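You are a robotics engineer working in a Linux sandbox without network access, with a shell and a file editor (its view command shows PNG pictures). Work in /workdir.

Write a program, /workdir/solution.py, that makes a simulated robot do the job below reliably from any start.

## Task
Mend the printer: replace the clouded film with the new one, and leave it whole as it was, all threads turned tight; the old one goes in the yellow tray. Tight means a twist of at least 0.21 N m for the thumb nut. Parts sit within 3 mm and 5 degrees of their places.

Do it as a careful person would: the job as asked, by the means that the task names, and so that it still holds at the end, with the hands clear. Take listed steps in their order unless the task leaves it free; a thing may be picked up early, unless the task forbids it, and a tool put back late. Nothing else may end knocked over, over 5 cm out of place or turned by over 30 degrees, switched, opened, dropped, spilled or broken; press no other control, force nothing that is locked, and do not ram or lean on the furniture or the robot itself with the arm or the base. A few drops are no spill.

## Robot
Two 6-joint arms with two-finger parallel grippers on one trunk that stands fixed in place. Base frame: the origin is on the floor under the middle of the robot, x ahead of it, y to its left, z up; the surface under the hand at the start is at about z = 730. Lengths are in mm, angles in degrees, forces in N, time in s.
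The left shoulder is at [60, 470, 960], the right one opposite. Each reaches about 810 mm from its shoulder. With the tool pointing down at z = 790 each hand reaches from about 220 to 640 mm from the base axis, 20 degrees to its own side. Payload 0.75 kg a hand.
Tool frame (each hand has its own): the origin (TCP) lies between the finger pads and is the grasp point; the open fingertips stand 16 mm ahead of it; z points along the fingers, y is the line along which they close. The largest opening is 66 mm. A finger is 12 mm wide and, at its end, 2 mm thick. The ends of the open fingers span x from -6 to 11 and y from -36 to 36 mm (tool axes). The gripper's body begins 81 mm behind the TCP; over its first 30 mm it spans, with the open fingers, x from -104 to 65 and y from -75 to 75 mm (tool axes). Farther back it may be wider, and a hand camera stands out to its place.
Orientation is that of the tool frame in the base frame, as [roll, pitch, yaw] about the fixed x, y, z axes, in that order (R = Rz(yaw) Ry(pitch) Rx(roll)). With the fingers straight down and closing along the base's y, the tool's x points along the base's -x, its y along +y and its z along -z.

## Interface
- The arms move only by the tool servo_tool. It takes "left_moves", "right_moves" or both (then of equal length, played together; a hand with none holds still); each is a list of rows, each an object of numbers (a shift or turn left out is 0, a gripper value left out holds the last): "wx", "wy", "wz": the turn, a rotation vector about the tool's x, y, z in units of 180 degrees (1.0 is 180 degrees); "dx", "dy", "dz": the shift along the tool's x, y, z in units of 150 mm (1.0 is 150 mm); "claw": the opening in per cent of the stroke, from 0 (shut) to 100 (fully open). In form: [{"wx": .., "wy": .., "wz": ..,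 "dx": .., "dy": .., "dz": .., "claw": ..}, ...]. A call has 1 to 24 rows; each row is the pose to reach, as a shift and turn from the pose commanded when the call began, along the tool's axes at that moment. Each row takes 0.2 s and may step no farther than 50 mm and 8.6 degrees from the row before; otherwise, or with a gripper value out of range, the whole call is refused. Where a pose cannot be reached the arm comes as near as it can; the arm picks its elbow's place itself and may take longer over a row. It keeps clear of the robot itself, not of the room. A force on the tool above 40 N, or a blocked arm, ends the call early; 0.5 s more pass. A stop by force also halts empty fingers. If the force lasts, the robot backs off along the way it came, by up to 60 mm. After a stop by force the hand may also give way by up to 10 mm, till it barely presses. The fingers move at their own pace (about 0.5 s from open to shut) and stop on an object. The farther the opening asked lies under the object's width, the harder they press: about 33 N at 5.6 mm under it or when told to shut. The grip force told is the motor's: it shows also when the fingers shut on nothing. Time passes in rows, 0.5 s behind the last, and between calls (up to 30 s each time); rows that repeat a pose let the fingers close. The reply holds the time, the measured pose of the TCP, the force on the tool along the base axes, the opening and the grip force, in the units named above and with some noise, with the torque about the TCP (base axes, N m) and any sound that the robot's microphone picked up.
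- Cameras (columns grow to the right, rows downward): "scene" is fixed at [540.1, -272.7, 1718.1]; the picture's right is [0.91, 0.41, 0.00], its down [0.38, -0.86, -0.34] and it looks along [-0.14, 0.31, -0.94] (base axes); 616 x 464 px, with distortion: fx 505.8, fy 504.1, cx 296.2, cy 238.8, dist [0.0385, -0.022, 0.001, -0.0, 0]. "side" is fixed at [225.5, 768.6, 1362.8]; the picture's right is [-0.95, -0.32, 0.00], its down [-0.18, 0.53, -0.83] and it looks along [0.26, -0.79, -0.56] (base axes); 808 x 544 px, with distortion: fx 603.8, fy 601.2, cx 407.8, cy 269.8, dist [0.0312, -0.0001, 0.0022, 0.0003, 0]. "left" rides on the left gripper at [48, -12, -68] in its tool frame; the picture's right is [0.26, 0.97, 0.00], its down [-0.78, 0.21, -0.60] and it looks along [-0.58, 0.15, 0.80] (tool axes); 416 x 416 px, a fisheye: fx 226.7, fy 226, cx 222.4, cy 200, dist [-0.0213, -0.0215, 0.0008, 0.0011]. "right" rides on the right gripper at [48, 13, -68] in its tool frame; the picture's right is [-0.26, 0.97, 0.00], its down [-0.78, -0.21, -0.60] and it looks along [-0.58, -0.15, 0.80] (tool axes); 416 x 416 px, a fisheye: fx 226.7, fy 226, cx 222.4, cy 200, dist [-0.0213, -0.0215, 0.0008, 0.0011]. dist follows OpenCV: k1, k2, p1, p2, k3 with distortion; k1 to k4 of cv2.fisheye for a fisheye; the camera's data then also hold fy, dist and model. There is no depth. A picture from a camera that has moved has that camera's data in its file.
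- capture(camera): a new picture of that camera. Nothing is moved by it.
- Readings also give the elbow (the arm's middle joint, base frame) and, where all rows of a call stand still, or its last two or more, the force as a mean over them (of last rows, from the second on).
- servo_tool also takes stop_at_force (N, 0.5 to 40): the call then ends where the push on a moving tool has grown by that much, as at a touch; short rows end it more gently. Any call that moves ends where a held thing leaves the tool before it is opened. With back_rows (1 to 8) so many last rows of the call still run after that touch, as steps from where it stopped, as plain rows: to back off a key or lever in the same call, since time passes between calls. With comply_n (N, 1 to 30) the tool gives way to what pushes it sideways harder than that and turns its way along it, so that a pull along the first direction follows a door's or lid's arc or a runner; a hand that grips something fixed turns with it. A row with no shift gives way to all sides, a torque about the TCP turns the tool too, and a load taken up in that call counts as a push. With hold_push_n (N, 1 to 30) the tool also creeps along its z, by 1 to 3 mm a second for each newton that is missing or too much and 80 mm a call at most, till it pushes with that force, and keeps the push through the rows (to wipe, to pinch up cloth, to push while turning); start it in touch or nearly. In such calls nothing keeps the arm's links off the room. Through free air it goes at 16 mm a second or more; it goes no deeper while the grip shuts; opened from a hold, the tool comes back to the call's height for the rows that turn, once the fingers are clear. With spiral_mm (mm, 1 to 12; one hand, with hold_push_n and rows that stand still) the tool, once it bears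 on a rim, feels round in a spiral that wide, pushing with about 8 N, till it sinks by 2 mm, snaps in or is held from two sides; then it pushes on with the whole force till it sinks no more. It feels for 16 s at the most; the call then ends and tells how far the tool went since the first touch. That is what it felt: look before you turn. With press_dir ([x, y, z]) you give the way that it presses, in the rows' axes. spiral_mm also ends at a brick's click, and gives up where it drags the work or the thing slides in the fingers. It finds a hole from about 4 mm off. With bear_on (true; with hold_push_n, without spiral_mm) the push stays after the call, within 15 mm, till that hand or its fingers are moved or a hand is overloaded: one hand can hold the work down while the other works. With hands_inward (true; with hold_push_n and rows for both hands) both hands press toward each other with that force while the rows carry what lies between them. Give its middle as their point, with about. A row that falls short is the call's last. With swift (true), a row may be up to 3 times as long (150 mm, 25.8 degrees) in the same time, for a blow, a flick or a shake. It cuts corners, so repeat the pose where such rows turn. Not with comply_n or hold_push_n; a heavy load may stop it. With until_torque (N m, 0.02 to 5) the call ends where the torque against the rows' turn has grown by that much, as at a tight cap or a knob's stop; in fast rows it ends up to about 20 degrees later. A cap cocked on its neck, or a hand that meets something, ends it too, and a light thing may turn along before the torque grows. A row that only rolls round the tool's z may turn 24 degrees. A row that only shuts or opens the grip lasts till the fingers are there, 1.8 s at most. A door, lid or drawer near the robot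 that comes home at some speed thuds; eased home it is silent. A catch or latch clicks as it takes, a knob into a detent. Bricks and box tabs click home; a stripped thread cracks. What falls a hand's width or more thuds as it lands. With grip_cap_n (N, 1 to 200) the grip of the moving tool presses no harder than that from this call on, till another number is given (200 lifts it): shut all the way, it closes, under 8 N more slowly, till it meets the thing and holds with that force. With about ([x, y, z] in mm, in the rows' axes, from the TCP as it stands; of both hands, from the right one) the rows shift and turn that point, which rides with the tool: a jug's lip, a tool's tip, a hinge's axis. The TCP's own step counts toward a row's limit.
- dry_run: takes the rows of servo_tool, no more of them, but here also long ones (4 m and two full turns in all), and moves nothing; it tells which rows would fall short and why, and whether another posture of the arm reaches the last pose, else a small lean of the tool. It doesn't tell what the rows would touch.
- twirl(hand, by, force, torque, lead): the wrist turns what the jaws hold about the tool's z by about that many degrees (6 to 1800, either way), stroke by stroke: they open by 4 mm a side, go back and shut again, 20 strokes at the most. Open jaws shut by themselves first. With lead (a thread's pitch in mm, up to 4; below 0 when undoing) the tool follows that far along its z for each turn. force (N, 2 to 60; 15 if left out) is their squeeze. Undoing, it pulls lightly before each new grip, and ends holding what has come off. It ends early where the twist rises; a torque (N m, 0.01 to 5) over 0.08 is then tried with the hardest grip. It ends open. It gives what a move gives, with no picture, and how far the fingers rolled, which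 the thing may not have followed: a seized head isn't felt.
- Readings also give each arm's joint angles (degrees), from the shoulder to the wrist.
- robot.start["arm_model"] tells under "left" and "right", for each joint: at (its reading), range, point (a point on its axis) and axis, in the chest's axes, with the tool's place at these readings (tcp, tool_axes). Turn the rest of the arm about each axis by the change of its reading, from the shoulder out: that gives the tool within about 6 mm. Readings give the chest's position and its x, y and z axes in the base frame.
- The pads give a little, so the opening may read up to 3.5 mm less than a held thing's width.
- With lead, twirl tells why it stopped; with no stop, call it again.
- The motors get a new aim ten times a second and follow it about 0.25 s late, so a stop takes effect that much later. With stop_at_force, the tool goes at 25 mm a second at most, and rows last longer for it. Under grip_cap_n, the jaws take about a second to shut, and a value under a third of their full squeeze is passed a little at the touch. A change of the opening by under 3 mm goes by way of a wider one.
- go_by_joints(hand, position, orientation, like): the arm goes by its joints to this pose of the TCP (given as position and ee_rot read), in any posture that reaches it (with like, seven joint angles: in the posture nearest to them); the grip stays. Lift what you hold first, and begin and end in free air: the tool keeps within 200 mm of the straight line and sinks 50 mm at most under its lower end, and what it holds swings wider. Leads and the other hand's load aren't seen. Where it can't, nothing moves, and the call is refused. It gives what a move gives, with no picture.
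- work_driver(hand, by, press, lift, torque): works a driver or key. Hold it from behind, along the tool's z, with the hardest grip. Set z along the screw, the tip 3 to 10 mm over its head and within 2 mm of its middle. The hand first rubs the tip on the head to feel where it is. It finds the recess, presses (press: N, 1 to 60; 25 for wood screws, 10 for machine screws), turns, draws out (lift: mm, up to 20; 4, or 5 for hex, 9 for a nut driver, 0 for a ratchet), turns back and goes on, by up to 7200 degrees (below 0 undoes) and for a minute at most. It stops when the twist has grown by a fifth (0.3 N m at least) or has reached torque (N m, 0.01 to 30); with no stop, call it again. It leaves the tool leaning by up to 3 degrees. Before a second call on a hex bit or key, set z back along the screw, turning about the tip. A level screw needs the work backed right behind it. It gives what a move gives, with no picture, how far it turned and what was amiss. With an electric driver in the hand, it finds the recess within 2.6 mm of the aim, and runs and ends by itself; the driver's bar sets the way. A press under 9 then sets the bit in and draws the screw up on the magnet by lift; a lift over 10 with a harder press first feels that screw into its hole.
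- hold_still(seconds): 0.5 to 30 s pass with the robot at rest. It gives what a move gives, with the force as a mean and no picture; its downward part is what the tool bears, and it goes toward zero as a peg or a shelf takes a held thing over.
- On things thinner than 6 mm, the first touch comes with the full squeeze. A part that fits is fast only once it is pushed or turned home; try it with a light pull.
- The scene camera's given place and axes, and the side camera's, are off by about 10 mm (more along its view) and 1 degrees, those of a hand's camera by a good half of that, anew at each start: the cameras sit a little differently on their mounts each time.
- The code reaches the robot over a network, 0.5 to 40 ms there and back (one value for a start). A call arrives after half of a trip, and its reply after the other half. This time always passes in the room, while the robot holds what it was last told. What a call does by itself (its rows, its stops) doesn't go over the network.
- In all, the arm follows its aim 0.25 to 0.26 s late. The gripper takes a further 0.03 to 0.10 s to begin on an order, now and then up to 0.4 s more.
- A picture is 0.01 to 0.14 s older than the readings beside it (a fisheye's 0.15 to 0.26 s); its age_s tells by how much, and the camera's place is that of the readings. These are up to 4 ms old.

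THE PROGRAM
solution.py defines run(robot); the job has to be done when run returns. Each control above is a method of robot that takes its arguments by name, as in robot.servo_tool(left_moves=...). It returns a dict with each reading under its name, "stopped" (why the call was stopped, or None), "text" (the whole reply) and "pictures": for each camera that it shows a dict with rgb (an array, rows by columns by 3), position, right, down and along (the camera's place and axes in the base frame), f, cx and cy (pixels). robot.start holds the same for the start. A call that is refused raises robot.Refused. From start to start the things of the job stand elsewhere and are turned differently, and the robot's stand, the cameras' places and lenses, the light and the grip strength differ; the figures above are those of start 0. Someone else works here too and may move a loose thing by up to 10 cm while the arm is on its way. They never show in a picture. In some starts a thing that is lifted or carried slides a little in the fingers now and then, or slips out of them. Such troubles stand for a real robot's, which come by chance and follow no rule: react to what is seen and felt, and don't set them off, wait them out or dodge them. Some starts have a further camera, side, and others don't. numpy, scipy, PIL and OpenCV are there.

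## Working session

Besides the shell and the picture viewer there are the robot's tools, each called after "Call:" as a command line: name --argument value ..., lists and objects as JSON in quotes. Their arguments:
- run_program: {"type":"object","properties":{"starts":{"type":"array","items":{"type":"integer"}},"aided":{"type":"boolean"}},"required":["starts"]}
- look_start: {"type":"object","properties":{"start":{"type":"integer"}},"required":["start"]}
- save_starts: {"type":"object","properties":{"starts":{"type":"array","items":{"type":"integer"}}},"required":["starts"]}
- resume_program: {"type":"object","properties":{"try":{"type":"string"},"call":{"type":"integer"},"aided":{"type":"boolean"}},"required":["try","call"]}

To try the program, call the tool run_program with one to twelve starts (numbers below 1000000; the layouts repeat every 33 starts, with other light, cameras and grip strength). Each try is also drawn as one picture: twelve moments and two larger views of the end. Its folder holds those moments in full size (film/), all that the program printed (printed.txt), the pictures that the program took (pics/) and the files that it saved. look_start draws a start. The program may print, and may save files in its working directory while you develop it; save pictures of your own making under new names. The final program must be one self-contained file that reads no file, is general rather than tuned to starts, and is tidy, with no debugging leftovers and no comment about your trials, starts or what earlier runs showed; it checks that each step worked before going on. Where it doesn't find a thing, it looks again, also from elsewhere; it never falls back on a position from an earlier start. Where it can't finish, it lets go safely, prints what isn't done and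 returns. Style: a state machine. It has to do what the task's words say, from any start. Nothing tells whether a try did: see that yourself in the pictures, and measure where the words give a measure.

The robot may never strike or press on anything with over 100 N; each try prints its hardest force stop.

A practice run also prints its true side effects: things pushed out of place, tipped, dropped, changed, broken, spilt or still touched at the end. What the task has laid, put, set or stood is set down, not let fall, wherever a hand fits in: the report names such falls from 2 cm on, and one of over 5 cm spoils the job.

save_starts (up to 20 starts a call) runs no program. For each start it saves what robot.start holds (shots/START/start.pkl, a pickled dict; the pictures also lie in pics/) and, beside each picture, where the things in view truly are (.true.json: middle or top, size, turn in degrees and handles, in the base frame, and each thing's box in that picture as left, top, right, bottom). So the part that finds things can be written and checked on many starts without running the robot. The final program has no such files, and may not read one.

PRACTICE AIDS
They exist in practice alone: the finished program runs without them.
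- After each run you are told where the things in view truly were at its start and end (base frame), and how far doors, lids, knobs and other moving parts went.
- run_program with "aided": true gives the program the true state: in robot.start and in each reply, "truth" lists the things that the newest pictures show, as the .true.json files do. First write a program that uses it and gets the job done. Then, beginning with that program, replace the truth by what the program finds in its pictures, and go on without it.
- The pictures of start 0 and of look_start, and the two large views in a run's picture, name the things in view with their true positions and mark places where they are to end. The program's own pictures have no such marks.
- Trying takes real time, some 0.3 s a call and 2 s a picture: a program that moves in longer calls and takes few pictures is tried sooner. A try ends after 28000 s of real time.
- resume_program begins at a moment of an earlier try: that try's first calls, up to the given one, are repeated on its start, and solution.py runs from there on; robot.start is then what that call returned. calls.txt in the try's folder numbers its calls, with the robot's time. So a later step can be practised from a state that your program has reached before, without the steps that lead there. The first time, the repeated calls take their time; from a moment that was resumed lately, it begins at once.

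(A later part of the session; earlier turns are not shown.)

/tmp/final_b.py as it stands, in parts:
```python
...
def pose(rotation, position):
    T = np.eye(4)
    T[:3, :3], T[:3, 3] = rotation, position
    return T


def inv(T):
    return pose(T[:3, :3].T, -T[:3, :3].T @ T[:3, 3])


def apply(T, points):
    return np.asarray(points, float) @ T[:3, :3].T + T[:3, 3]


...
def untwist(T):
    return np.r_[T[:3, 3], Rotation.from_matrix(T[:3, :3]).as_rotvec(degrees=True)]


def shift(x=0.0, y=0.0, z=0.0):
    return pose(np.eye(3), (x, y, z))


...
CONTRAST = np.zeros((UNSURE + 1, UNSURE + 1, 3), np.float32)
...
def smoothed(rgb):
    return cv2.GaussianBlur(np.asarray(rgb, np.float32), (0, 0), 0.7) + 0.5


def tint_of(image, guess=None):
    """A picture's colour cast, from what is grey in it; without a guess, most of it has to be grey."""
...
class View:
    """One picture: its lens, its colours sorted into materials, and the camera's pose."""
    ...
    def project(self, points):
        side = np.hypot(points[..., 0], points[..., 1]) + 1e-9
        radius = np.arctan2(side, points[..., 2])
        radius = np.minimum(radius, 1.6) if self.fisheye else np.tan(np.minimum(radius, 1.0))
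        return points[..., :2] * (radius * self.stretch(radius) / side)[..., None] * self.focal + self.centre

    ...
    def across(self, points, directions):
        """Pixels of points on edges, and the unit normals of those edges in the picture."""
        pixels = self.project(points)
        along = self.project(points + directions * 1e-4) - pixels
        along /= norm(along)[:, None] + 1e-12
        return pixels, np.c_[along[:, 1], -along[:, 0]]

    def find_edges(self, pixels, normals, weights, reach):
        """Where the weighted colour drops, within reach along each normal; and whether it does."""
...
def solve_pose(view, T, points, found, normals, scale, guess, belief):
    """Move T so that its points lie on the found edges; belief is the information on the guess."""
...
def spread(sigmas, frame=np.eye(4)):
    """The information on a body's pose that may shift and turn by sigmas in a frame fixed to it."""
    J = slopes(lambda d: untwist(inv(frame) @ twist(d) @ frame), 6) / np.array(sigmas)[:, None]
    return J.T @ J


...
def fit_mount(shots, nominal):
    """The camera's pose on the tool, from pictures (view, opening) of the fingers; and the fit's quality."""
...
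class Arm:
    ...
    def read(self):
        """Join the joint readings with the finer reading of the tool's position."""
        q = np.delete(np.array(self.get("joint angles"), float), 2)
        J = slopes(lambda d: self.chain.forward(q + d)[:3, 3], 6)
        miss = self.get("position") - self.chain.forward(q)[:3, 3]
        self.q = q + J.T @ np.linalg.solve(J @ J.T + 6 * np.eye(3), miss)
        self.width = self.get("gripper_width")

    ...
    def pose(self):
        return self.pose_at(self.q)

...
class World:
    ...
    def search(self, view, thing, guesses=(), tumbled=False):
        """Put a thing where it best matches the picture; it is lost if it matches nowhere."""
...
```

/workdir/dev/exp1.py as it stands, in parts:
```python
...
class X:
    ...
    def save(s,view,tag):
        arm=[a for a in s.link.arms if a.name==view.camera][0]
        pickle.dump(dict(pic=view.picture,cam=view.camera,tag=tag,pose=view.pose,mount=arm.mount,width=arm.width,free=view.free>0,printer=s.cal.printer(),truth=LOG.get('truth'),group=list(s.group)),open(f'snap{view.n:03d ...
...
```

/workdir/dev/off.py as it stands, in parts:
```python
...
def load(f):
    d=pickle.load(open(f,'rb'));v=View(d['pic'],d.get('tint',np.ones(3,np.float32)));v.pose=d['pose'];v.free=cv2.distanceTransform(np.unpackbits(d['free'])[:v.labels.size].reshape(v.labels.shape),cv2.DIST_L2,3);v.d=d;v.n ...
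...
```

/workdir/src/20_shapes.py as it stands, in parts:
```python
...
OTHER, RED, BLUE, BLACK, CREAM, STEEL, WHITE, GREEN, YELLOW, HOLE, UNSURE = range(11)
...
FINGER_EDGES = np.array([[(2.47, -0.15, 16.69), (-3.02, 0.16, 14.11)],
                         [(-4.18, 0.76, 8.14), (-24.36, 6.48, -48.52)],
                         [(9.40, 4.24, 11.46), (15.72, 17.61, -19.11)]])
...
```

Call:
run_program --starts '[750]' --aided true

```text
start 750: the program ran to its end; ended at 556 s after 342 calls; force stops 0; side effects: none; picture: runs/058_start750/film.png
truly, at the start (base frame, mm): new film middle [555.0, -188.0, 740.0], turned -65.0 degrees; vat frame middle [483.0, 75.0, 809.0], turned -90.0 degrees; thumb nut middle [483.0, 161.0, 832.0], turned -90.0 degrees; thumb nut middle [483.0, -11.0, 832.0], turned -90.0 degrees; clouded film middle [473.0, 75.0, 800.0], turned -90.0 degrees; yellow tray top [455.0, 325.0, 734.0], turned -90.0 degrees; small printer middle [505.0, 75.0, 837.0], turned -90.0 degrees; yellow tray middle [455.0, 325.0, 742.0], turned -90.0 degrees
truly, at the end (base frame, mm): new film middle [555.0, -188.0, 740.0], turned -65.0 degrees; vat frame middle [325.0, -32.0, 749.0], turned -90.0 degrees; thumb nut middle [331.0, 145.0, 740.0], turned -2.0 degrees; thumb nut middle [438.0, -90.0, 740.0], turned -29.0 degrees; clouded film middle [315.0, -32.0, 740.0], turned -90.0 degrees; yellow tray top [455.0, 325.0, 734.0], turned -90.0 degrees; ballast block middle [430.0, -525.0, 739.0], turned -82.0 degrees; printed van middle [385.0, 615.0, 739.0], turned 10.0 degrees; deckhouse middle [510.0, -498.0, 747.0], turned -95.0 degrees; magnet tin middle [505.0, 610.0, 738.0], turned -98.0 degrees; yellow tray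 middle [455.0, 325.0, 742.0], turned -90.0 degrees; brown parts box right front ear middle [347.0, 716.0, 731.0], turned to -0.0 degrees (shut 90.0, open 0.0); brown parts box right side middle [433.0, 716.0, 731.0], turned to 0.0 degrees (shut 90.0, open 0.0); towing bollard middle [595.0, -455.0, 743.0], turned -98.0 degrees; towing winch middle [600.0, -535.0, 744.0], turned -80.0 degrees; brown parts box right back ear middle [517.0, 716.0, 731.0], turned to 0.0 degrees (shut 90.0, open 0.0)
truly, parts that move: brown parts box right side turns from 90 (shut) to 0 (open) degrees: 0 at the start, 0 to 0 on the way, 0 at the end; brown parts box right front ear turns from 90 (shut) to 0 (open) degrees: -0 at the start, -0 to -0 on the way, -0 at the end; brown parts box right back ear turns from 90 (shut) to 0 (open) degrees: 0 at the start, 0 to 0 on the way, 0 at the end
pick: the printer is not where it was
find_printer: the printer is not in sight
find_printer: the printer is not in sight
find_printer: the printer is not in sight
find_printer: the printer is not in sight
find_printer: the printer is not in sight
find_printer: the printer is not in sight
find_printer: the printer is not in sight
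find_printer: the printer is not in sight
The printer is not mended.
Not done: the clouded film is not laid in the tray.
Not done: the new film is not fitted.
Not done: the frame is not fitted.
Not done: the right thumb nut is not screwed on tight.
Not done: the left thumb nut is not screwed on tight.
```

```bash
cd /workdir && L=runs/058_start750/log.txt && head -32 $L | cut -c1-200; echo ...; n=$(grep -n "STATE pick frame" $L | head -1 | cut -d: -f1); sed -n "$((n-5)),$((n+62))p" $L | cut -c1-220
```

```text
[0 0s] STATE decide cpu 1
[0 0s] STATE calibrate_cameras cpu 1
[6 6s]   mount left 0.7142857142857143 [ 47.54 -15.15 -67.27]
[11 10s]   mount left 0.71875 [ 47.56 -15.11 -67.33]
[16 14s]   mount left 0.7232142857142857 [ 47.54 -15.18 -67.19]
[22 20s]   mount right 0.9821428571428571 [ 49.18  15.53 -65.18]
[22 20s] STATE decide cpu 2
[22 20s] STATE find_printer cpu 2
[23 20s]   find printer scene [(0.94, 149, array([478.78,  62.2 , 805.05]), -1), (0.64, 90, array([478.63,  62.45, 803.57]), 179), (0.18, 24, array([502.24,  58.87, 793.88]), 162), (0.21, 27, array([5
[23 20s] STATE decide cpu 3
[23 20s] STATE calibrate_arm cpu 3
[23 20s]   route right 790 0 10 [30. 30.]
[25 25s]   look right q 0.94 239 [-3.31 10.9  -8.45 -2.22 -0.91  5.93]
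[25 25s]   route right 789 0 5 [30. 30.]
[27 28s]   look right q 0.95 332 [ 4.34 -0.37  0.6  -0.2   0.09 -0.07]
[27 28s]   route right 789 0 8 [30. 30.]
[29 31s]   look right q 0.93 323 [ 0.67  3.21  1.68  0.26  0.18 -0.15]
[29 31s]   route right 789 0 14 [30. 30.]
[30 35s] STATE decide cpu 5
[30 35s] STATE calibrate_arm cpu 5
[30 35s]   route left 789 0 8 [30. 30.]
[32 38s]   look left q 0.96 242 [ 7.81  3.26 -4.02 -1.13 -0.11  3.61]
[32 38s]   route left 788 0 4 [30. 30.]
[34 40s]   look left q 0.97 342 [-0.31 -0.69  0.12 -0.08 -0.11 -0.22]
[34 40s]   route left 788 0 8 [30. 30.]
[36 44s]   look left q 0.97 345 [-2.46 -6.56  0.9  -0.39  0.17 -0.23]
[36 44s]   route left 786 0 10 [30. 30.]
[37 46s] STATE decide cpu 6
[38 46s]   camera 0.9554140127388535 150 [-10.12 -12.66  19.56  -0.54   0.48  -0.16]
[38 46s]   search scene new film q 1.00 135 [ 568.5  -185.07  726.36] 24 tilt 0 err [ 4.4 -1.2 -3.6] -1 tilt 0
[38 46s]   search scene tray q 0.90 73 [463.36 328.02 726.36] 90 tilt 0 err [ 8.4  3.  -3.6] 90 tilt 0
[38 46s] STATE unscrew left thumb nut cpu 9
...
[250 380s] STATE decide right thumb nut cpu 34
[251 380s]   search scene left thumb nut q 1.00 16 [334.87 147.02 724.65] 90 tilt 0 err [ 3.8  2.1 -5.3] 2 tilt 0
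[251 380s]   search scene right thumb nut NOT FOUND
[251 380s]   search scene new film q 1.00 135 [ 568.5  -185.11  726.37] 24 tilt 0 err [ 4.4 -1.2 -3.6] -1 tilt 0
[251 380s]   search scene tray q 0.91 74 [463.38 327.98 726.38] 90 tilt 0 err [ 8.4  3.  -3.6] 90 tilt 0
[251 380s] STATE pick frame cpu 36
[251 380s]   plan frame left yaw -90 lean 0 NoneType [330.   -30.   726.24] 0 tilts 0 0 tool 0
[251 380s]   route right 786 0 14 [30. 30.]
[252 386s]   route left 786 0 10 [30. 29.]
[254 389s]   look left q 0.92 348 [ 3.66 -2.07 -0.35 -0.33  0.37  0.1 ]
[256 392s]   look left q 0.93 378 [ 0.61 -0.52 -0.1  -0.14  0.5   0.  ]
[257 394s]    settled 0 [ 0.24 -0.52  0.17  0.1  -0.08 -0.15]
[258 394s]   grip 9.0 33.1
[259 396s]    slide 6.0 lag 4.4 [-1.    1.21] [0.44 0.32 0.15] [1.4, -1.5, -11.1]
[260 397s]    slide 12.0 lag 6.5 [-0.78  1.32] [0.51 0.68 0.12] [-0.9, 0.9, -12.2]
[261 399s]    slide 18.0 lag 7.4 [0.05 0.3 ] [-0.15  0.   -0.1 ] [20.0, -18.1, -6.8]
[262 400s]    slide 24.0 lag 6.1 [-0.72  1.3 ] [0.3  0.33 0.15] [-0.5, 2.0, -12.2]
[263 402s]    slide 30.0 lag 8.5 [-0.15  0.23] [ 0.31 -0.21 -0.07] [-1.1, 2.1, -13.1]
[264 404s]    slide 36.0 lag 6.8 [0.33 0.01] [-0.13  0.18  0.28] [9.1, -7.9, -10.0]
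[265 405s]    slide 42.0 lag 7.7 [-0.05 -0.01] [ 0.17 -0.06 -0.03] [11.6, -9.9, -10.9]
[266 407s]    slide 48.0 lag 8.2 [0.2  0.19] [-0.04  0.24  0.05] [6.9, -6.3, -11.2]
[267 408s]    slide 54.0 lag 6.7 [-0.25 -1.18] [-0.15 -0.38 -0.54] [1.1, -2.0, -12.1]
[268 408s]   look left q 0.06 9 [-0.71  1.03 -0.76  0.19  0.13  0.02]
[268 408s]   measure frame q 0.88 169 [ 0.05 -0.91 -0.06 -0.05  0.54 -0.34] err [ 5.   1.6 -3. ] -0 tilt 0
[268 408s] STATE set_down frame cpu 38
[268 408s]   route left 886 0 13 [11. 30.]
[270 412s]   look left q 0.00 0 [0. 0. 0. 0. 0. 0.]
[270 412s]   measure frame q 0.86 191 [ 0.1  -0.1  -0.13  0.14  0.06  0.17] err [ 6.3 -1.2 -3.6] -0 tilt 1
[272 415s]    slide -4.5 lag 0.1 [-0.1   0.28] [ 0.07  0.03 -0.1 ] [-3.7, 8.6, 5.4]
[273 416s]    slide -8.9 lag 3.6 [-0.09  0.26] [0.02 0.01 0.  ] [-1.2, 3.1, 10.6]
[274 417s]    slide -13.4 lag 8.1 [ 1.7  -3.51] [-1.02 -0.48 -0.  ] [-0.5, 1.6, 13.5]
[278 420s]   look left q 0.00 0 [0. 0. 0. 0. 0. 0.]
[278 420s]   search left frame q 0.90 251 [330.81 -32.97 733.26] 0 tilt 1 err [ 5.9 -0.9 -2.7] 0 tilt 0
[278 420s] STATE decide frame cpu 39
[279 420s]   search scene left thumb nut q 1.00 16 [334.89 147.15 724.65] 90 tilt 0 err [ 3.9  2.2 -5.3] 2 tilt 0
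[279 420s]   search scene right thumb nut q 1.00 18 [441.65 -90.07 726.31] 60 tilt 0 err [ 3.7 -0.1 -3.7] -1 tilt 0
[279 420s]   search scene frame q 0.81 74 [330.26 -30.74 733.26] 0 tilt 1 err [ 5.4  1.3 -2.7] -0 tilt 0
[279 420s]   search scene new film q 1.00 135 [ 568.53 -185.06  726.37] 24 tilt 0 err [ 4.4 -1.2 -3.6] -1 tilt 0
[279 420s]   search scene tray q 0.90 73 [463.48 328.18 726.37] 90 tilt 0 err [ 8.5  3.2 -3.6] 90 tilt 0
[279 420s] STATE pick clouded film cpu 41
[279 420s]   plan clouded film left yaw -90 lean 0 Thing [15.  0.  4.] 0 tilts 0 0 tool 0
[279 420s]   route left 786 0 6 [28. 30.]
[281 426s]   look left q 0.08 32 [ 1.48 -0.46  0.74 -0.37 -0.02  0.29]
[281 426s]   look left q 0.09 32 [ 3.12 -1.65 -0.42 -0.14  0.14  0.68]
[281 426s]   look left q 0.09 32 [ 3.13 -1.66 -0.43 -0.14  0.14  0.68]
[281 426s]   look left q 0.09 11 [  57.69 -305.53    0.8    -0.04   -0.07  -24.23]
[281 426s]   look left q 0.04 15 [-122.95  -27.04   -0.21    0.02    0.02   35.33]
[281 426s] TROUBLE the printer is not where it was
[281 426s] STATE recover clouded film cpu 44
[285 433s] STATE decide clouded film cpu 44
[285 433s] STATE find_printer clouded film cpu 44
[285 433s]   route left 786 0 13 [30. 30.]
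[287 436s]   find printer scene [(0.53, 78, array([343.12, -31.  , 762.11]), 0), (0.5, 72, array([345.58, -30.39, 770.51]), 180), (0.25, 33, array([233.87, 235.12, 790.7 ]), 0), (0.26, 37, array([234.21, 240.  , 791.13])
[290 443s]   find printer left [(0.32, 47, array([314.73, -20.04, 782.38]), 1), (0.33, 53, array([315.56, -20.9 , 779.99]), -180), (0.23, 42, array([315.24, -21.21, 777.04]), 129), (0.11, 15, array([311.05, -15.2 , 788.9
[293 450s]   find printer right [(0.37, 79, array([314.21, -34.97, 775.18]), 0), (0.33, 71, array([312.83, -35.27, 776.85]), -179), (0.09, 17, array([311.7 , -35.72, 778.73]), 48), (0.12, 33, array([310.65, -45.11, 796.3
[293 450s] TROUBLE the printer is not in sight
[293 450s] STATE recover clouded film cpu 48
[293 450s] STATE decide clouded film cpu 48
[293 450s] STATE find_printer clouded film cpu 48
[294 450s]   find printer scene [(0.53, 78, array([342.54, -31.03, 760.78]), 0), (0.4, 58, array([346.74, -29.56, 773.89]), 180), (0.24, 33, array([234.21, 261.22, 790.95]), 0), (0.26, 36, array([234.37, 264.  , 791.24])
[297 458s]   find printer left [(0.32, 49, array([314.66, -20.55, 781.49]), 0), (0.34, 56, array([316.66, -22.22, 777.13]), -179), (0.22, 43, array([315.06, -20.27, 778.24]), 129), (0.13, 18, array([312.95, -16.8 , 788.6
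[300 465s]   find printer right [(0.37, 80, array([313.33, -34.72, 775.87]), 1), (0.33, 70, array([313.25, -34.78, 776.39]), -180), (0.11, 22, array([310.4 , -36.57, 779.92]), 48), (0.15, 39, array([309.07, -42.23, 787.8
[300 465s] TROUBLE the printer is not in sight
[300 465s] STATE recover clouded film cpu 52
[300 465s] STATE decide clouded film cpu 52
[300 465s] STATE find_printer clouded film cpu 52
[301 465s]   find printer scene [(0.52, 76, array([342.89, -30.93, 761.75]), 0), (0.54, 77, array([344.74, -30.79, 768.57]), -180), (0.26, 37, array([233.53, 174.52, 790.74]), 0), (0.29, 42, array([233.72, 174.63, 791.04
[304 473s]   find printer left [(0.35, 52, array([314.38, -20.33, 781.6 ]), 0), (0.36, 59, array([316.28, -21.7 , 778.14]), -180), (0.23, 43, array([315.15, -20.58, 778.7 ]), 129), (0.1, 14, array([311.18, -16.72, 788.81
```

```bash
cd /workdir && python3 - <<'EOF'
import glob,re,numpy as np
R={}
for f in sorted(glob.glob('runs/*/log.txt')):
    if int(f.split('/')[1][:3])<21: continue
    for l in open(f):
        m=re.search(r'  mount (\w+) (\S+) \[([^\]]*)\]',l)
        if m: R[(f.split('/')[1].split('_')[1],m.group(1))]=(float(m.group(2)),*map(float,m.group(3).split()))
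for side in ('left','right'):
    A=np.array([v for k,v in R.items() if k[1]==side]); print(side,len(A),A.mean(0).round(2),A.std(0).round(2),A.min(0).round(2),A.max(0).round(2)); print(R[('start750',side)])
print(sorted((round(v[0],2),k) for k,v in R.items())[:14])
EOF
```

```text
left 84 [  0.98  47.85 -12.53 -67.73] [0.03 4.96 3.43 5.37] [  0.72  32.56 -20.6  -78.88] [  1.    60.44  -1.31 -54.14]
(0.7232142857142857, 47.54, -15.18, -67.19)
right 84 [  0.98  47.5   12.76 -67.09] [0.01 4.64 3.33 6.39] [  0.92  35.67   5.81 -81.52] [  1.    58.96  24.23 -49.6 ]
(0.9821428571428571, 49.18, 15.53, -65.18)
[(0.72, ('start750', 'left')), (0.92, ('start808', 'right')), (0.93, ('start185', 'right')), (0.96, ('start107', 'right')), (0.96, ('start126', 'right')), (0.96, ('start135', 'right')), (0.96, ('start143', 'left')), (0.96, ('start144', 'right')), (0.96, ('start147', 'right')), (0.96, ('start191', 'left')), (0.96, ('start194', 'right')), (0.96, ('start197', 'left')), (0.96, ('start201', 'right')), (0.96, ('start206', 'left'))]
```

```bash
cd /workdir && export OMP_NUM_THREADS=1 OPENBLAS_NUM_THREADS=1 && cat > dev/mountlib.py <<'EOF'
import glob,json,pickle,os,time
from PIL import Image
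exec(''.join(open(f).read() for f in sorted(glob.glob('/workdir/src/*.py'))))
def raw_calls(run,n=40):
    out=[]
    with open(run+'/raw.pkl','rb') as f:
        try:
            while len(out)<n: out.append(pickle.load(f))
        except EOFError: pass
    return out
def picture(path):
    d=json.load(open(path[:-4]+'.json')); d['rgb']=np.array(Image.open(path).convert('RGB')); return d
def shots_of(run,side):
    calls=[c for c in raw_calls(run) if c[1]=='capture' and c[2]['camera']==side][:2]
    files=[f for f in sorted(glob.glob(run+'/pics/*_%s.png'%side))]
    start=[f for f in files if os.path.basename(f).startswith('000')]
    files=[f for f in files if f not in start][:2]
    tint=tint_of(smoothed(picture((start or files)[0])['rgb']))
    moves=[c for c in raw_calls(run) if side+'_gripper_width' in c[3]]
    shots=[]
    for c,f in zip(calls,files):
        r=[m for m in moves if m[0]<=c[0]][-1][3]
        shots.append((View(picture(f),tint),r[side+'_gripper_width']))
    T=pose(Rotation.from_euler('xyz',r[side+'_ee_rot'],degrees=True).as_matrix(),r[side+'_position'])
    return shots,inv(T)@shots[-1][0].pose,files
EOF
cat > dev/mount750.py <<'EOF'
exec(open('dev/mountlib.py').read())
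np.set_printoptions(precision=2,suppress=True)
shots,nominal,files=shots_of('runs/058_start750','left')
print(nominal[:3,3],[w for _,w in shots])
M,q=fit_mount(shots,nominal); print(M[:3,3],q)
def one(T):
    for reach in (24, 24, 14, 8, 4, 3):
        lists = []
        for view, width in shots:
            for side in (-1, 1):
                for (a, b), count, way in zip(FINGER_EDGES, (6, 30, 20), (-side, -side, side)):
                    points = (np.linspace(a, b, count) + (0, width / 2, 0)) * (1, side, 1)
                    pixels, normals = view.across(apply(T, points), T[:3, :3] @ ((b - a) * (1, side, 1)) * way)
                    dark = np.tile(CONTRAST[WHITE, BLACK], (count, 1))
                    lists.append((points, *view.find_edges(pixels, -normals, dark, reach), normals))
        points, found, ok, normals = (np.concatenate(a) for a in zip(*lists))
        T, miss, _ = solve_pose(view, T, points[ok], found[ok], normals[ok], reach / 2, inv(nominal), spread((8, 8, 8, 0.8, 0.8, 0.8)))
    return inv(T),(np.abs(miss) < 0.8).sum() / len(ok)
t=time.time(); res=[]
for d in product((0,12,-12),repeat=3):
    m,qq=one(inv(nominal@shift(*d))); res.append((qq,d,m)); print(d,round(qq,2),untwist(inv(nominal)@m))
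print(time.time()-t)
B=max(res,key=lambda r:r[0])[2]
tiles=[]
for (view,width),f in zip(shots,files):
    im=cv2.resize(picture(f)['rgb'],None,fx=2,fy=2,interpolation=cv2.INTER_CUBIC)
    for T,c in ((M,(255,0,0)),(B,(0,255,0))):
        for side in (-1,1):
            for a,b in FINGER_EDGES:
                for p in view.project(apply(inv(T),(np.linspace(a,b,15)+(0,width/2,0))*(1,side,1))): cv2.circle(im,tuple(int(v) for v in np.round(p*2+.5)),2,c,-1)
    tiles.append(im)
Image.fromarray(np.hstack(tiles)).save('/tmp/mount750.png')
EOF
python3 dev/mount750.py
```

```text
[ 46.88 -12.2  -68.37] [66.0, 48.0]
[ 47.53 -15.17 -67.22] 0.7053571428571429
(0, 0, 0) 0.71 [-2.71 -1.8   0.09 -0.55 -0.3   1.02]
(0, 0, 12) 0.71 [-2.71 -1.81  0.09 -0.55 -0.3   1.02]
(0, 0, -12) 0.71 [-2.71 -1.8   0.09 -0.55 -0.3   1.02]
(0, 12, 0) 0.71 [-2.7  -1.8   0.08 -0.55 -0.31  1.02]
(0, 12, 12) 0.14 [-0.78 17.03 -0.38 -0.31  0.29 -0.65]
(0, 12, -12) 0.71 [-2.71 -1.8   0.09 -0.54 -0.3   1.02]
(0, -12, 0) 0.52 [-5.32 -8.26  8.08 -0.48  1.54 -0.45]
(0, -12, 12) 0.71 [-2.7  -1.8   0.08 -0.54 -0.31  1.02]
(0, -12, -12) 0.33 [ -2.65 -19.    18.73  -0.07   0.87   0.01]
(12, 0, 0) 0.71 [-2.71 -1.81  0.1  -0.55 -0.3   1.02]
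(12, 0, 12) 0.21 [ 9.4   5.3   7.8   0.36  0.24 -0.73]
(12, 0, -12) 0.71 [-2.71 -1.81  0.1  -0.55 -0.3   1.02]
(12, 12, 0) 0.13 [14.51  8.74  5.5   0.35  0.36 -0.58]
(12, 12, 12) 0.19 [ 2.9  13.48 10.97 -0.05  0.43 -0.3 ]
(12, 12, -12) 0.36 [-2.82 -0.7   8.31  0.17  1.07 -0.8 ]
(12, -12, 0) 0.71 [-2.7  -1.8   0.08 -0.55 -0.31  1.02]
(12, -12, 12) 0.17 [ 8.79 -6.64  3.99 -0.58  0.24 -1.41]
(12, -12, -12) 0.39 [ -4.19 -13.35  13.4   -0.18   1.29  -0.24]
(-12, 0, 0) 0.72 [-2.66 -1.75 -0.01 -0.53 -0.34  1.01]
(-12, 0, 12) 0.71 [-2.7  -1.8   0.08 -0.55 -0.31  1.02]
(-12, 0, -12) 0.99 [-5.27 -0.27 -5.58 -0.49  0.19  0.36]
(-12, 12, 0) 0.38 [ -5.26  14.53 -17.19  -0.41  -0.07   0.58]
(-12, 12, 12) 0.29 [-14.25  15.98   6.76   0.24   0.15   0.93]
(-12, 12, -12) 0.75 [-2.61 -1.69 -0.14 -0.5  -0.39  1.  ]
(-12, -12, 0) 0.56 [-4.24 -6.79  1.41 -0.29  0.04  0.36]
(-12, -12, 12) 0.71 [-2.71 -1.8   0.09 -0.55 -0.3   1.02]
(-12, -12, -12) 0.19 [ -2.35 -18.56  13.91   0.27  -0.2    0.47]
0.8869316577911377
```

View /tmp/mount750.png

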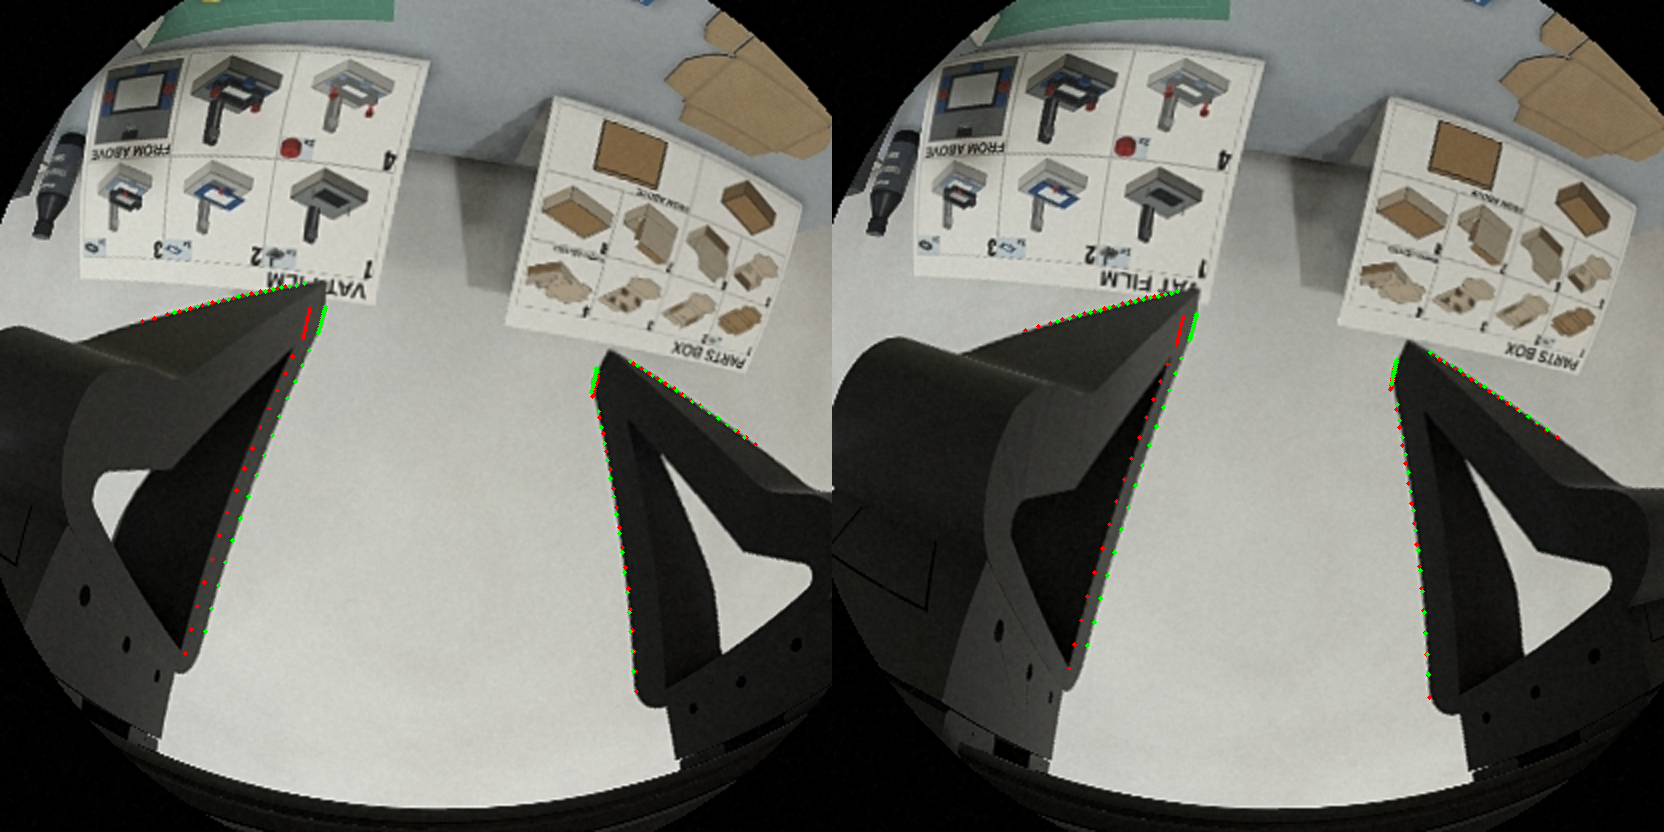

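```bash
cd /workdir && sed -n 1,135p src/30_vision.py
```

```text
# ---------------------------------------------------------------------------
# Pictures
# ---------------------------------------------------------------------------

MAT_BRIGHTNESS = 135
# Hue and its tolerance, least saturation and least value.
COLOURS = {GREEN: (150, 28, 0.16, 48), CREAM: (55, 25, 0.11, 130), YELLOW: (52, 14, 0.42, 50),
           BLUE: (215, 22, 0.3, 35), RED: (3, 16, 0.36, 40)}
TELLING = (RED, BLUE, BLACK, CREAM, YELLOW)
CELL = 3.0
GRID = np.stack(np.meshgrid(np.arange(150, 780, CELL), np.arange(-660, 660, CELL), indexing="ij"), -1)

# CONTRAST[a, b] weighs red, green and blue so that material a comes out above b.
CONTRAST = np.zeros((UNSURE + 1, UNSURE + 1, 3), np.float32)
for _a, _others, _weights in [
        (RED, [OTHER, GREEN, BLUE, BLACK, CREAM, STEEL, WHITE, YELLOW], (1, -1, 0)),
        (BLUE, [OTHER, GREEN, BLACK, CREAM, STEEL, WHITE, YELLOW], (-0.4, -0.6, 1)),
        (BLACK, [CREAM, STEEL, WHITE, YELLOW], (-1 / 3, -1 / 3, -1 / 3)),
        (BLACK, [OTHER], (0.8, -1.5, 0)),
        (BLACK, [GREEN], (1.3, -1.3, 0)),
        (HOLE, [BLACK], (-1 / 3, -1 / 3, -1 / 3)),
        (YELLOW, [OTHER, GREEN, STEEL, WHITE], (1, 0, -1))]:
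    CONTRAST[_a, _others], CONTRAST[_others, _a] = _weights, np.negative(_weights)


def sample(image, pixels):
    p = pixels.astype(np.float32)
    return cv2.remap(image, p[..., 0], p[..., 1], cv2.INTER_LINEAR)


def smoothed(rgb):
    return cv2.GaussianBlur(np.asarray(rgb, np.float32), (0, 0), 0.7) + 0.5


def tint_of(image, guess=None):
    """A picture's colour cast, from what is grey in it; without a guess, most of it has to be grey."""
    tint, unclipped = np.ones(3, np.float32) if guess is None else guess, image.max(2) < 240
    for most in (1.0, 0.3, 0.12)[guess is not None:]:
        _, saturation, value = cv2.split(cv2.cvtColor(image / tint, cv2.COLOR_RGB2HSV))
        grey = image[(saturation < most) & (value > 30) & unclipped]
        if len(grey) > 500:
            tint = np.median(grey / grey[:, 1:2], axis=0)
    return tint


class View:
    """One picture: its lens, its colours sorted into materials, and the camera's pose."""

    def __init__(self, picture, tint):
        self.focal = np.array([picture["f"], picture.get("fy", picture["f"])])
        self.centre = np.array([picture["cx"], picture["cy"]])
        self.dist = np.array(picture.get("dist", np.zeros(5)))
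        self.fisheye = picture.get("model") == "fisheye"
        axes = np.array([picture[k] for k in ("right", "down", "along")]).T
        self.pose = pose(Rotation.from_matrix(axes).as_matrix(), picture["position"])
        self.image = self.balanced(smoothed(picture["rgb"]), tint)
        self.labels = self.labelled(self.image)
        self.over_mat = cv2.blur(np.float32(self.labels == GREEN), (21, 21)) > 0.1
        rows, columns = self.labels.shape
        self.pixels = np.stack(np.meshgrid(np.arange(columns), np.arange(rows)), -1)
        self.hide([])

    @staticmethod
    def balanced(image, tint):
        """The picture without its colour cast, and with its brightness set by the green mat."""
        image = image / tint_of(image, tint)
        mat = image[View.labelled(image) == GREEN, 1]
        return image * np.float32(MAT_BRIGHTNESS / np.percentile(mat, 70)) if len(mat) > 500 else image

    @staticmethod
    def labelled(image):
        hue, saturation, value = cv2.split(cv2.cvtColor(image, cv2.COLOR_RGB2HSV))
        labels = np.where(value < 80, BLACK, OTHER).astype(np.uint8)
        for material, (middle, span, least_saturation, least_value) in COLOURS.items():
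            coloured = (saturation > least_saturation) & (value > least_value)
            labels[coloured & (np.abs(wrap(hue - middle)) < span)] = material
        return labels

    def covered(self, hulls):
        """The pixels that convex bodies (base frame) cover."""
        mask = np.zeros(self.labels.shape, np.uint8)
        mix = np.linspace(0, 1, 6)[:, None, None, None]
        for hull in hulls:
            corners = apply(inv(self.pose), hull)
            points = (corners[:, None] * mix + corners[None] * (1 - mix)).reshape(-1, 3)
            points = points[points[:, 2] > (0.05 if self.fisheye else 0.6) * norm(points)]
            if len(points):
                cv2.fillConvexPoly(mask, cv2.convexHull(np.round(self.project(points)).astype(np.int32)), 1)
        return mask > 0

    def hide(self, hulls):
        """Rule out convex bodies; self.free is each pixel's distance to what is ruled out."""
        seen = np.zeros(self.labels.shape, np.uint8)
        seen[2:-2, 2:-2] = 1
        if self.fisheye:
            seen[norm(self.pixels - self.centre) > 1.025 * self.focal[0]] = 0
        seen[self.covered(hulls)] = 0
        self.free = cv2.distanceTransform(seen, cv2.DIST_L2, 3)

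    def from_above(self, image, height):
        """What an image of this view shows on a level plane, cell by cell of the grid."""
        return self.at(image, self.project(apply(inv(self.pose), np.dstack([GRID, np.full(GRID.shape[:2], height)]))))

    def stretch(self, radius):
        k, s = self.dist, radius * radius
        return 1 + s * (k[0] + s * (k[1] + (s * (k[2] + s * k[3]) if self.fisheye else 0)))

    def project(self, points):
        side = np.hypot(points[..., 0], points[..., 1]) + 1e-9
        radius = np.arctan2(side, points[..., 2])
        radius = np.minimum(radius, 1.6) if self.fisheye else np.tan(np.minimum(radius, 1.0))
        return points[..., :2] * (radius * self.stretch(radius) / side)[..., None] * self.focal + self.centre

    def rays(self, pixels):
        xy = (pixels - self.centre) / self.focal
        radius = side = norm(xy) + 1e-9
        for _ in range(8):
            radius = np.minimum(side / self.stretch(radius), 1.6)
        angle = radius if self.fisheye else np.arctan(radius)
        return np.concatenate([xy * (np.sin(angle) / side)[..., None], np.cos(angle)[..., None]], -1)

    def at(self, image, pixels):
        p = np.clip(np.round(pixels).astype(int), 0, np.array(image.shape[1::-1]) - 1)
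        return image[p[..., 1], p[..., 0]]

    def across(self, points, directions):
        """Pixels of points on edges, and the unit normals of those edges in the picture."""
        pixels = self.project(points)
        along = self.project(points + directions * 1e-4) - pixels
        along /= norm(along)[:, None] + 1e-12
        return pixels, np.c_[along[:, 1], -along[:, 0]]

    def find_edges(self, pixels, normals, weights, reach):
        """Where the weighted colour drops, within reach along each normal; and whether it does."""
        t = np.arange(-reach - 3, reach + 3.1, 0.5)
```

```bash
cd /workdir && sed -n 1,51p src/60_plan.py; sed -n 85,230p src/60_plan.py; sed -n 195,280p src/30_vision.py
```

```text
# ---------------------------------------------------------------------------
# Choosing grips, places and ways
# ---------------------------------------------------------------------------

HOVER = 50.0
# target is the thing's pose relative to its new parent.
Plan = namedtuple("Plan", "arm grip parent target")
# The arm, lean and range of tool yaws (printer's frame) for turning a nut.
Strokes = namedtuple("Strokes", "arm lean low high")


class Planner:
    """Plans by least cost; a grip or a spot that has not led to the goal before costs more."""

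    def __init__(self, world):
        self.world, self.arms = world, world.link.arms
        self.tried = []

    def obstacles(self, *without):
        backdrop = [(shape, self.world.printer.pose) for shape in BACKDROP]
        feet = [(ARM_FOOT, shift(*arm.chain.shoulder)) for arm in self.arms]
        return self.world.bodies(*without) + [(PLATFORM, shift())] + feet + backdrop

    def clearance(self, points, obstacles):
        return min(points[:, 2].min() - self.world.table, *[shape.distance(T, points) for shape, T in obstacles])

    def room(self, T, opening, obstacles):
        """The clearance of the hand behind its fingertips."""
        points = hand_points(round(opening))
        return self.clearance(apply(T, points[points[:, 2] < -20]), obstacles)

    def awkwardness(self, arm, T, opening, obstacles, hover=HOVER):
        """A cost for working at a tool pose; infinite where it is out of reach or blocked."""
        q = arm.joints_for(T)
        if joint_margin(q) < 1 or q[2] < 35 or joint_margin(arm.joints_for(shift(z=hover) @ T)) < -2:
            return np.inf
        if self.clearance(apply(T, hand_points(round(opening))), obstacles) < 1:
            return np.inf
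        room = self.room(T, opening, obstacles)
        return np.square(np.maximum([(60 - q[2]) / 12, (15 - joint_margin(q)) / 5, (15 - room) / 5], 0)).sum()

    def lookout(self, arm, point, distance, height, bearing=0, yaw=0):
        """A tool pose from which the hand's camera sees a point, drawn back as far as the arm's reach asks."""
        x, y, _ = point - arm.chain.shoulder
        toward = shift(*point) @ turn_z(np.degrees(np.arctan2(y, x)) - arm.side * bearing)
        for back in range(0, 300, 20):
            T = toward @ shift(-distance - back, 0, height) @ turn_z(arm.side * yaw) @ turn_y(-10 - back / 8) @ DOWN
            if self.awkwardness(arm, T, FULL_OPEN, self.obstacles(), 0) < 3:
                return T
        raise Trouble(f"the {arm.name} hand finds no place to look from")

    def spots(self, thing):
        """Poses (with costs) at which a thing could be set down on the free mat."""
        bare = cv2.morphologyEx(np.uint8(self.world.bare), cv2.MORPH_CLOSE, np.ones((3, 3))) > 0
        if thing.parent is None:
            bare |= room_in(~footprint([(thing.shape, thing.pose)])) < 15
        room = room_in(bare & ~footprint(self.obstacles(thing) + self.reserved(thing)))
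        off_mat = room_in(~self.world.mat)
        centres = GRID[::3, ::5][room[::3, ::5] > 20]
        home, spots = (self.world.printer.pose @ thing.seat)[:2, 3], []
        area = np.unique(np.concatenate([thing.shape.points * (f, f, 0) for f in (1, 0.6, 0.2)]), axis=0)
        for yaw in range(0, 360, 30):
            turn = turn_z(yaw_of(self.world.printer.pose) + yaw)
            cells = (centres[:, None] + apply(turn, area)[:, :2] - GRID[0, 0]) / CELL
            cells = tuple(np.clip(cells.round().astype(int), 0, np.array(room.shape) - 1).T)
            for centre, gap, overhang in zip(centres, room[cells].min(0), off_mat[cells].max(0)):
                if gap > 8:
                    cost = norm(centre - home) / 60 + max(35 - gap, 0) / 8 + min(overhang, 30) / 5
                    cost += sum(2 for plan in self.tried if norm(plan.target[:2, 3] - centre) < 30)
                    spots.append((cost, shift(*centre, self.world.table) @ turn))
        return sorted(spots, key=lambda spot: spot[0])

    def holds(self, thing, T):
        """The ways (cost, arm, grip) to take a thing that lies at T."""
        obstacles = self.obstacles(thing) + [(thing.shape, T)]
        holds = [(grip.cost + sum(2 for plan in self.tried if plan.grip is grip)
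                  + self.awkwardness(arm, T @ grip.tool, grip.width + 14, obstacles), arm, grip)
                 for arm in self.arms for grip in thing.grips]
        return sorted((hold for hold in holds if hold[0] < np.inf), key=lambda hold: hold[0])

    def direct(self, thing, parent, holds, start, accept=None, rest=np.eye(4)):
        """The best plan that brings a thing from a start to a parent (None for the table) with one of these holds."""
        holds = [hold for hold in holds if sets_down(rest @ hold[2].tool)][:12 if accept else None]
        if not holds:
            return None
        if parent is None:
            targets = [(cost, spot @ rest) for cost, spot in self.spots(thing)]
        elif parent is self.world.tray:
            targets = [(15 - x, turn_z(yaw) @ shift(x, 0, 4)) for x in (15, 5) for yaw in (0, 180)]
        elif thing.shape is NUT:
            strokes = self.strokes(thing)
            for _, arm, grip in holds:
                target = nut_grip(strokes.high - 3, strokes.lean).tool @ inv(grip.tool)
                if arm is strokes.arm and tilt_of(target) < 5:
                    return Plan(arm, grip, parent, thing.seat @ turn_z(yaw_of(target)))
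            return None
        else:
            targets = [(0, thing.seat @ rest)]
        obstacles, best, best_cost = self.obstacles(thing), None, np.inf
        for target_cost, target in targets:
            T = target if parent is None else parent.pose @ target
            for hold_cost, arm, grip in holds:
                if target_cost + hold_cost >= best_cost:
                    break
                wrist_turn = abs(arm.joints_for(T @ grip.tool) - arm.joints_for(start @ grip.tool))[5]
                cost = target_cost + hold_cost + wrist_turn / 90
                if cost < best_cost:
                    cost += self.awkwardness(arm, T @ grip.tool, grip.width + 12, obstacles)
                if cost < best_cost:
                    if accept and not accept(T):
                        break
                    best, best_cost = Plan(arm, grip, parent, target), cost
        return best

    def plan(self, thing, parent):
        """A plan that brings a thing to a parent, or else to where it can be taken with a better grip."""
        def leads_to(goal):
            return lambda T: self.direct(thing, goal, self.holds(thing, T), T)

        if thing.parent in self.arms:
            holds = [(0, thing.parent, Grip(inv(thing.local), thing.parent.width, 0))]
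        else:
            holds = self.holds(thing, thing.pose)
        ways = [(parent, None, shift()), (None, leads_to(parent), shift()), (parent, None, turn_z(thing.period))]
        if thing.shape is NUT:
            ways += product([None], (leads_to(None), None), NUT_ON_ITS_SIDE)
        elif thing is self.world.old_film and not self.world.new_film.mounted:
            ways.append((self.world.printer, None, shift()))
        for goal, accept, rest in ways:
            plan = self.direct(thing, goal, holds, thing.pose, accept, rest)
            if plan:
                self.tried += [plan] * (goal is not parent)
                trace('  plan', thing.name, plan.arm.name, 'yaw', round(yaw_of(plan.grip.tool @ DOWN)), 'lean', round(np.degrees(np.arcsin(-plan.grip.tool[2, 0]))), type(plan.parent).__name__, plan.target[:3, 3], round(yaw_of(plan.target)), 'tilts', round(tilt_of(thing.pose)), round(tilt_of(plan.target)), 'tool', round(tilt_of(thing.pose @ plan.grip.tool @ DOWN)))  #DBG
                return plan
        raise Trouble(f"there is no way to move the {thing.name}")

    def route(self, arm, goal, opening):
        """Joint angles, row by row, on the lowest clear way: straight, or along a lane nearer to the robot."""
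        load = self.world.held_by(arm)
        points, obstacles = hand_points(round(opening)), self.obstacles(load)
        if load:
            points = np.r_[points, apply(load.local, load.shape.points)]
        ends = [arm.pose, goal]
        gaps = [self.clearance(apply(T, points), obstacles) for T in ends]

        def clear(q):
            T = arm.pose_at(q)
            need = min(20, *[min(gap - 2, 4) + 0.5 * norm((T - end)[:2, 3]) for gap, end in zip(gaps, ends)])
            return self.clearance(apply(T, points), obstacles) >= need

        lanes = [np.inf, min(T[0, 3] for T in ends), *(self.world.printer.pose[0, 3] - (90, 130))]
        for level, lane in product(self.world.table + np.arange(60, 400, 20), lanes):
            up, down = ([shift(z=share * max(level - T[2, 3], 0)) @ T for share in (0.2, 0.5, 1)] for T in ends)
            detour = [shift(x=lane - T[0, 3]) @ T for T in (up[-1], down[-1]) if T[0, 3] > lane]
            corners = [arm.drawn_in(T) for T in up + detour + down[::-1]]
            corners = [arm.q, *np.clip(corners, JOINT_LOW - 2, JOINT_HIGH + 2), arm.joints_for(goal)]
            path = arm.through(corners, *((30, 8) if load else (55, 16)))
            if all(map(clear, [*path, *(path[1:] + path[:-1]) / 2])):
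                trace('  route', arm.name, round(level), len(detour), len(path), np.round(gaps))  #DBG
                return path
        raise Trouble(f"the {arm.name} arm finds no clear way")


    return T, miss, information


def spread(sigmas, frame=np.eye(4)):
    """The information on a body's pose that may shift and turn by sigmas in a frame fixed to it."""
    J = slopes(lambda d: untwist(inv(frame) @ twist(d) @ frame), 6) / np.array(sigmas)[:, None]
    return J.T @ J


class Fit:
    """The pose (base frame) at which a group of shapes best matches the picture's edges."""

    def __init__(self, view, group, guess, belief, others, reach=6, start=None):
        camera = inv(view.pose)
        others = [(shape, camera @ T) for shape, T in others]
        T = camera @ (guess if start is None else start)
        self.pose, self.quality, self.count, self.information = guess, 0.0, 0, np.zeros((6, 6))
        for reach in [r for r in (20, 14, 9, 6, 4, 3, 2, 2) if r <= reach]:
            bodies = [(shape, T @ place) for shape, place in group]
            lists = [visible_edges(view, *body, bodies + others) for body in bodies]
            points, pixels, normals, weights = (np.concatenate(a) for a in zip(*lists))
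            if len(points) < 8:
                return
            found, ok = view.find_edges(pixels, normals, weights, reach)
            T, miss, self.information = solve_pose(view, T, apply(inv(T), points[ok]), found[ok], normals[ok],
                                                   reach / 2, camera @ guess, belief)
        self.pose, self.count = view.pose @ T, int((np.abs(miss) < 1.2).sum())
        self.quality = self.count / len(points)


def agreement(view, bodies, others, material):
    """Of the pixels where bodies should show a material, the share that does."""
    camera = inv(view.pose)
    pixels = view.pixels[view.covered([apply(T, h) for shape, T in bodies for h in shape.hulls]) & (view.free > 0)]
    pixels = pixels[::1 + len(pixels) // 1500]
    if not len(pixels):
        return 0.0
    own, other = (cast([(shape, camera @ T) for shape, T in group], view.rays(pixels)) for group in (bodies, others))
    pixels = pixels[(own[1] == material) & (own[0] < other[0] + 3)]
    return (view.at(view.labels, pixels) == material).sum() / (len(pixels) + 5)


def propose(view, group, floor, period, hidden=False, area=True, count=3):
    """Level poses on a floor at which a group of shapes covers its own colours, the best first."""
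    half, far = 42, 1e5
    line = np.arange(-half, half + 1) * CELL
    material = cast([(shape, shift(z=-far) @ T) for shape, T in group], block(line, line, [-far]) / far)[1]
    materials = [m for m in TELLING if (material == m).sum() > 10]
    yaws = np.arange(0.0, period, 6 if period > 30 else 30)
    scores = np.zeros((len(yaws), *GRID.shape[:2]), np.float32)
    for m in materials:
        inside = np.float32(material == m).reshape(len(line), -1)
        around = cv2.dilate(inside, np.ones((7, 7))) - inside
        kernel = (inside / inside.sum() - around / around.sum()) / len(materials)
        height = np.median([apply(T, hull)[:, 2].mean() for shape, T in group for hull in shape.hulls_of(m)])
        seen = view.from_above(np.where((view.free == 0) | hidden, UNSURE, view.labels), floor + height)
        seen = np.float32((seen == m) + 0.15 * (seen == UNSURE))
        for score, yaw in zip(scores, yaws):
            turned = cv2.warpAffine(kernel, cv2.getRotationMatrix2D((half, half), yaw, 1), kernel.shape)
            score += cv2.filter2D(seen, -1, turned, borderType=cv2.BORDER_CONSTANT) * area
    for _ in range(count):
        k, i, j = np.unravel_index(scores.argmax(), scores.shape)
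        if scores[k, i, j] < 0.2:
            return
        LOG['score'] = scores[k, i, j]  #DBG
        yield shift(*GRID[i, j], floor) @ turn_z(yaws[k])
        apart = np.abs((yaws - yaws[k] + period / 2) % period - period / 2)
        scores[apart < 45, max(i - 8, 0):i + 9, max(j - 8, 0):j + 9] = 0


def aim_roughly(view, bodies, span=9):
    """The turn about the camera (base frame) that best lays the bodies over their colours."""
    rays = view.rays(view.pixels[::4, ::4].reshape(-1, 2))
    material = cast([(shape, inv(view.pose) @ T) for shape, T in bodies], rays)[1]
    keep = np.flatnonzero(np.isin(material, TELLING))
    keep = keep[::1 + len(keep) // 1000]
    rays, material = rays[keep], material[keep]
    weight = 1 / np.sqrt(np.bincount(material, minlength=1)[material])

    def score(turn):
        pixels = view.project(apply(turn, rays))
        return weight @ np.where(view.at(view.free, pixels) > 0, view.at(view.labels, pixels) == material, 0.4)

    angles = np.arange(-span, span + 1)
    best = max((leaned([a, b, c]) for a in angles for b in angles for c in (-8, -4, 0, 4, 8)), key=score)
    return view.pose @ best @ inv(view.pose)
```

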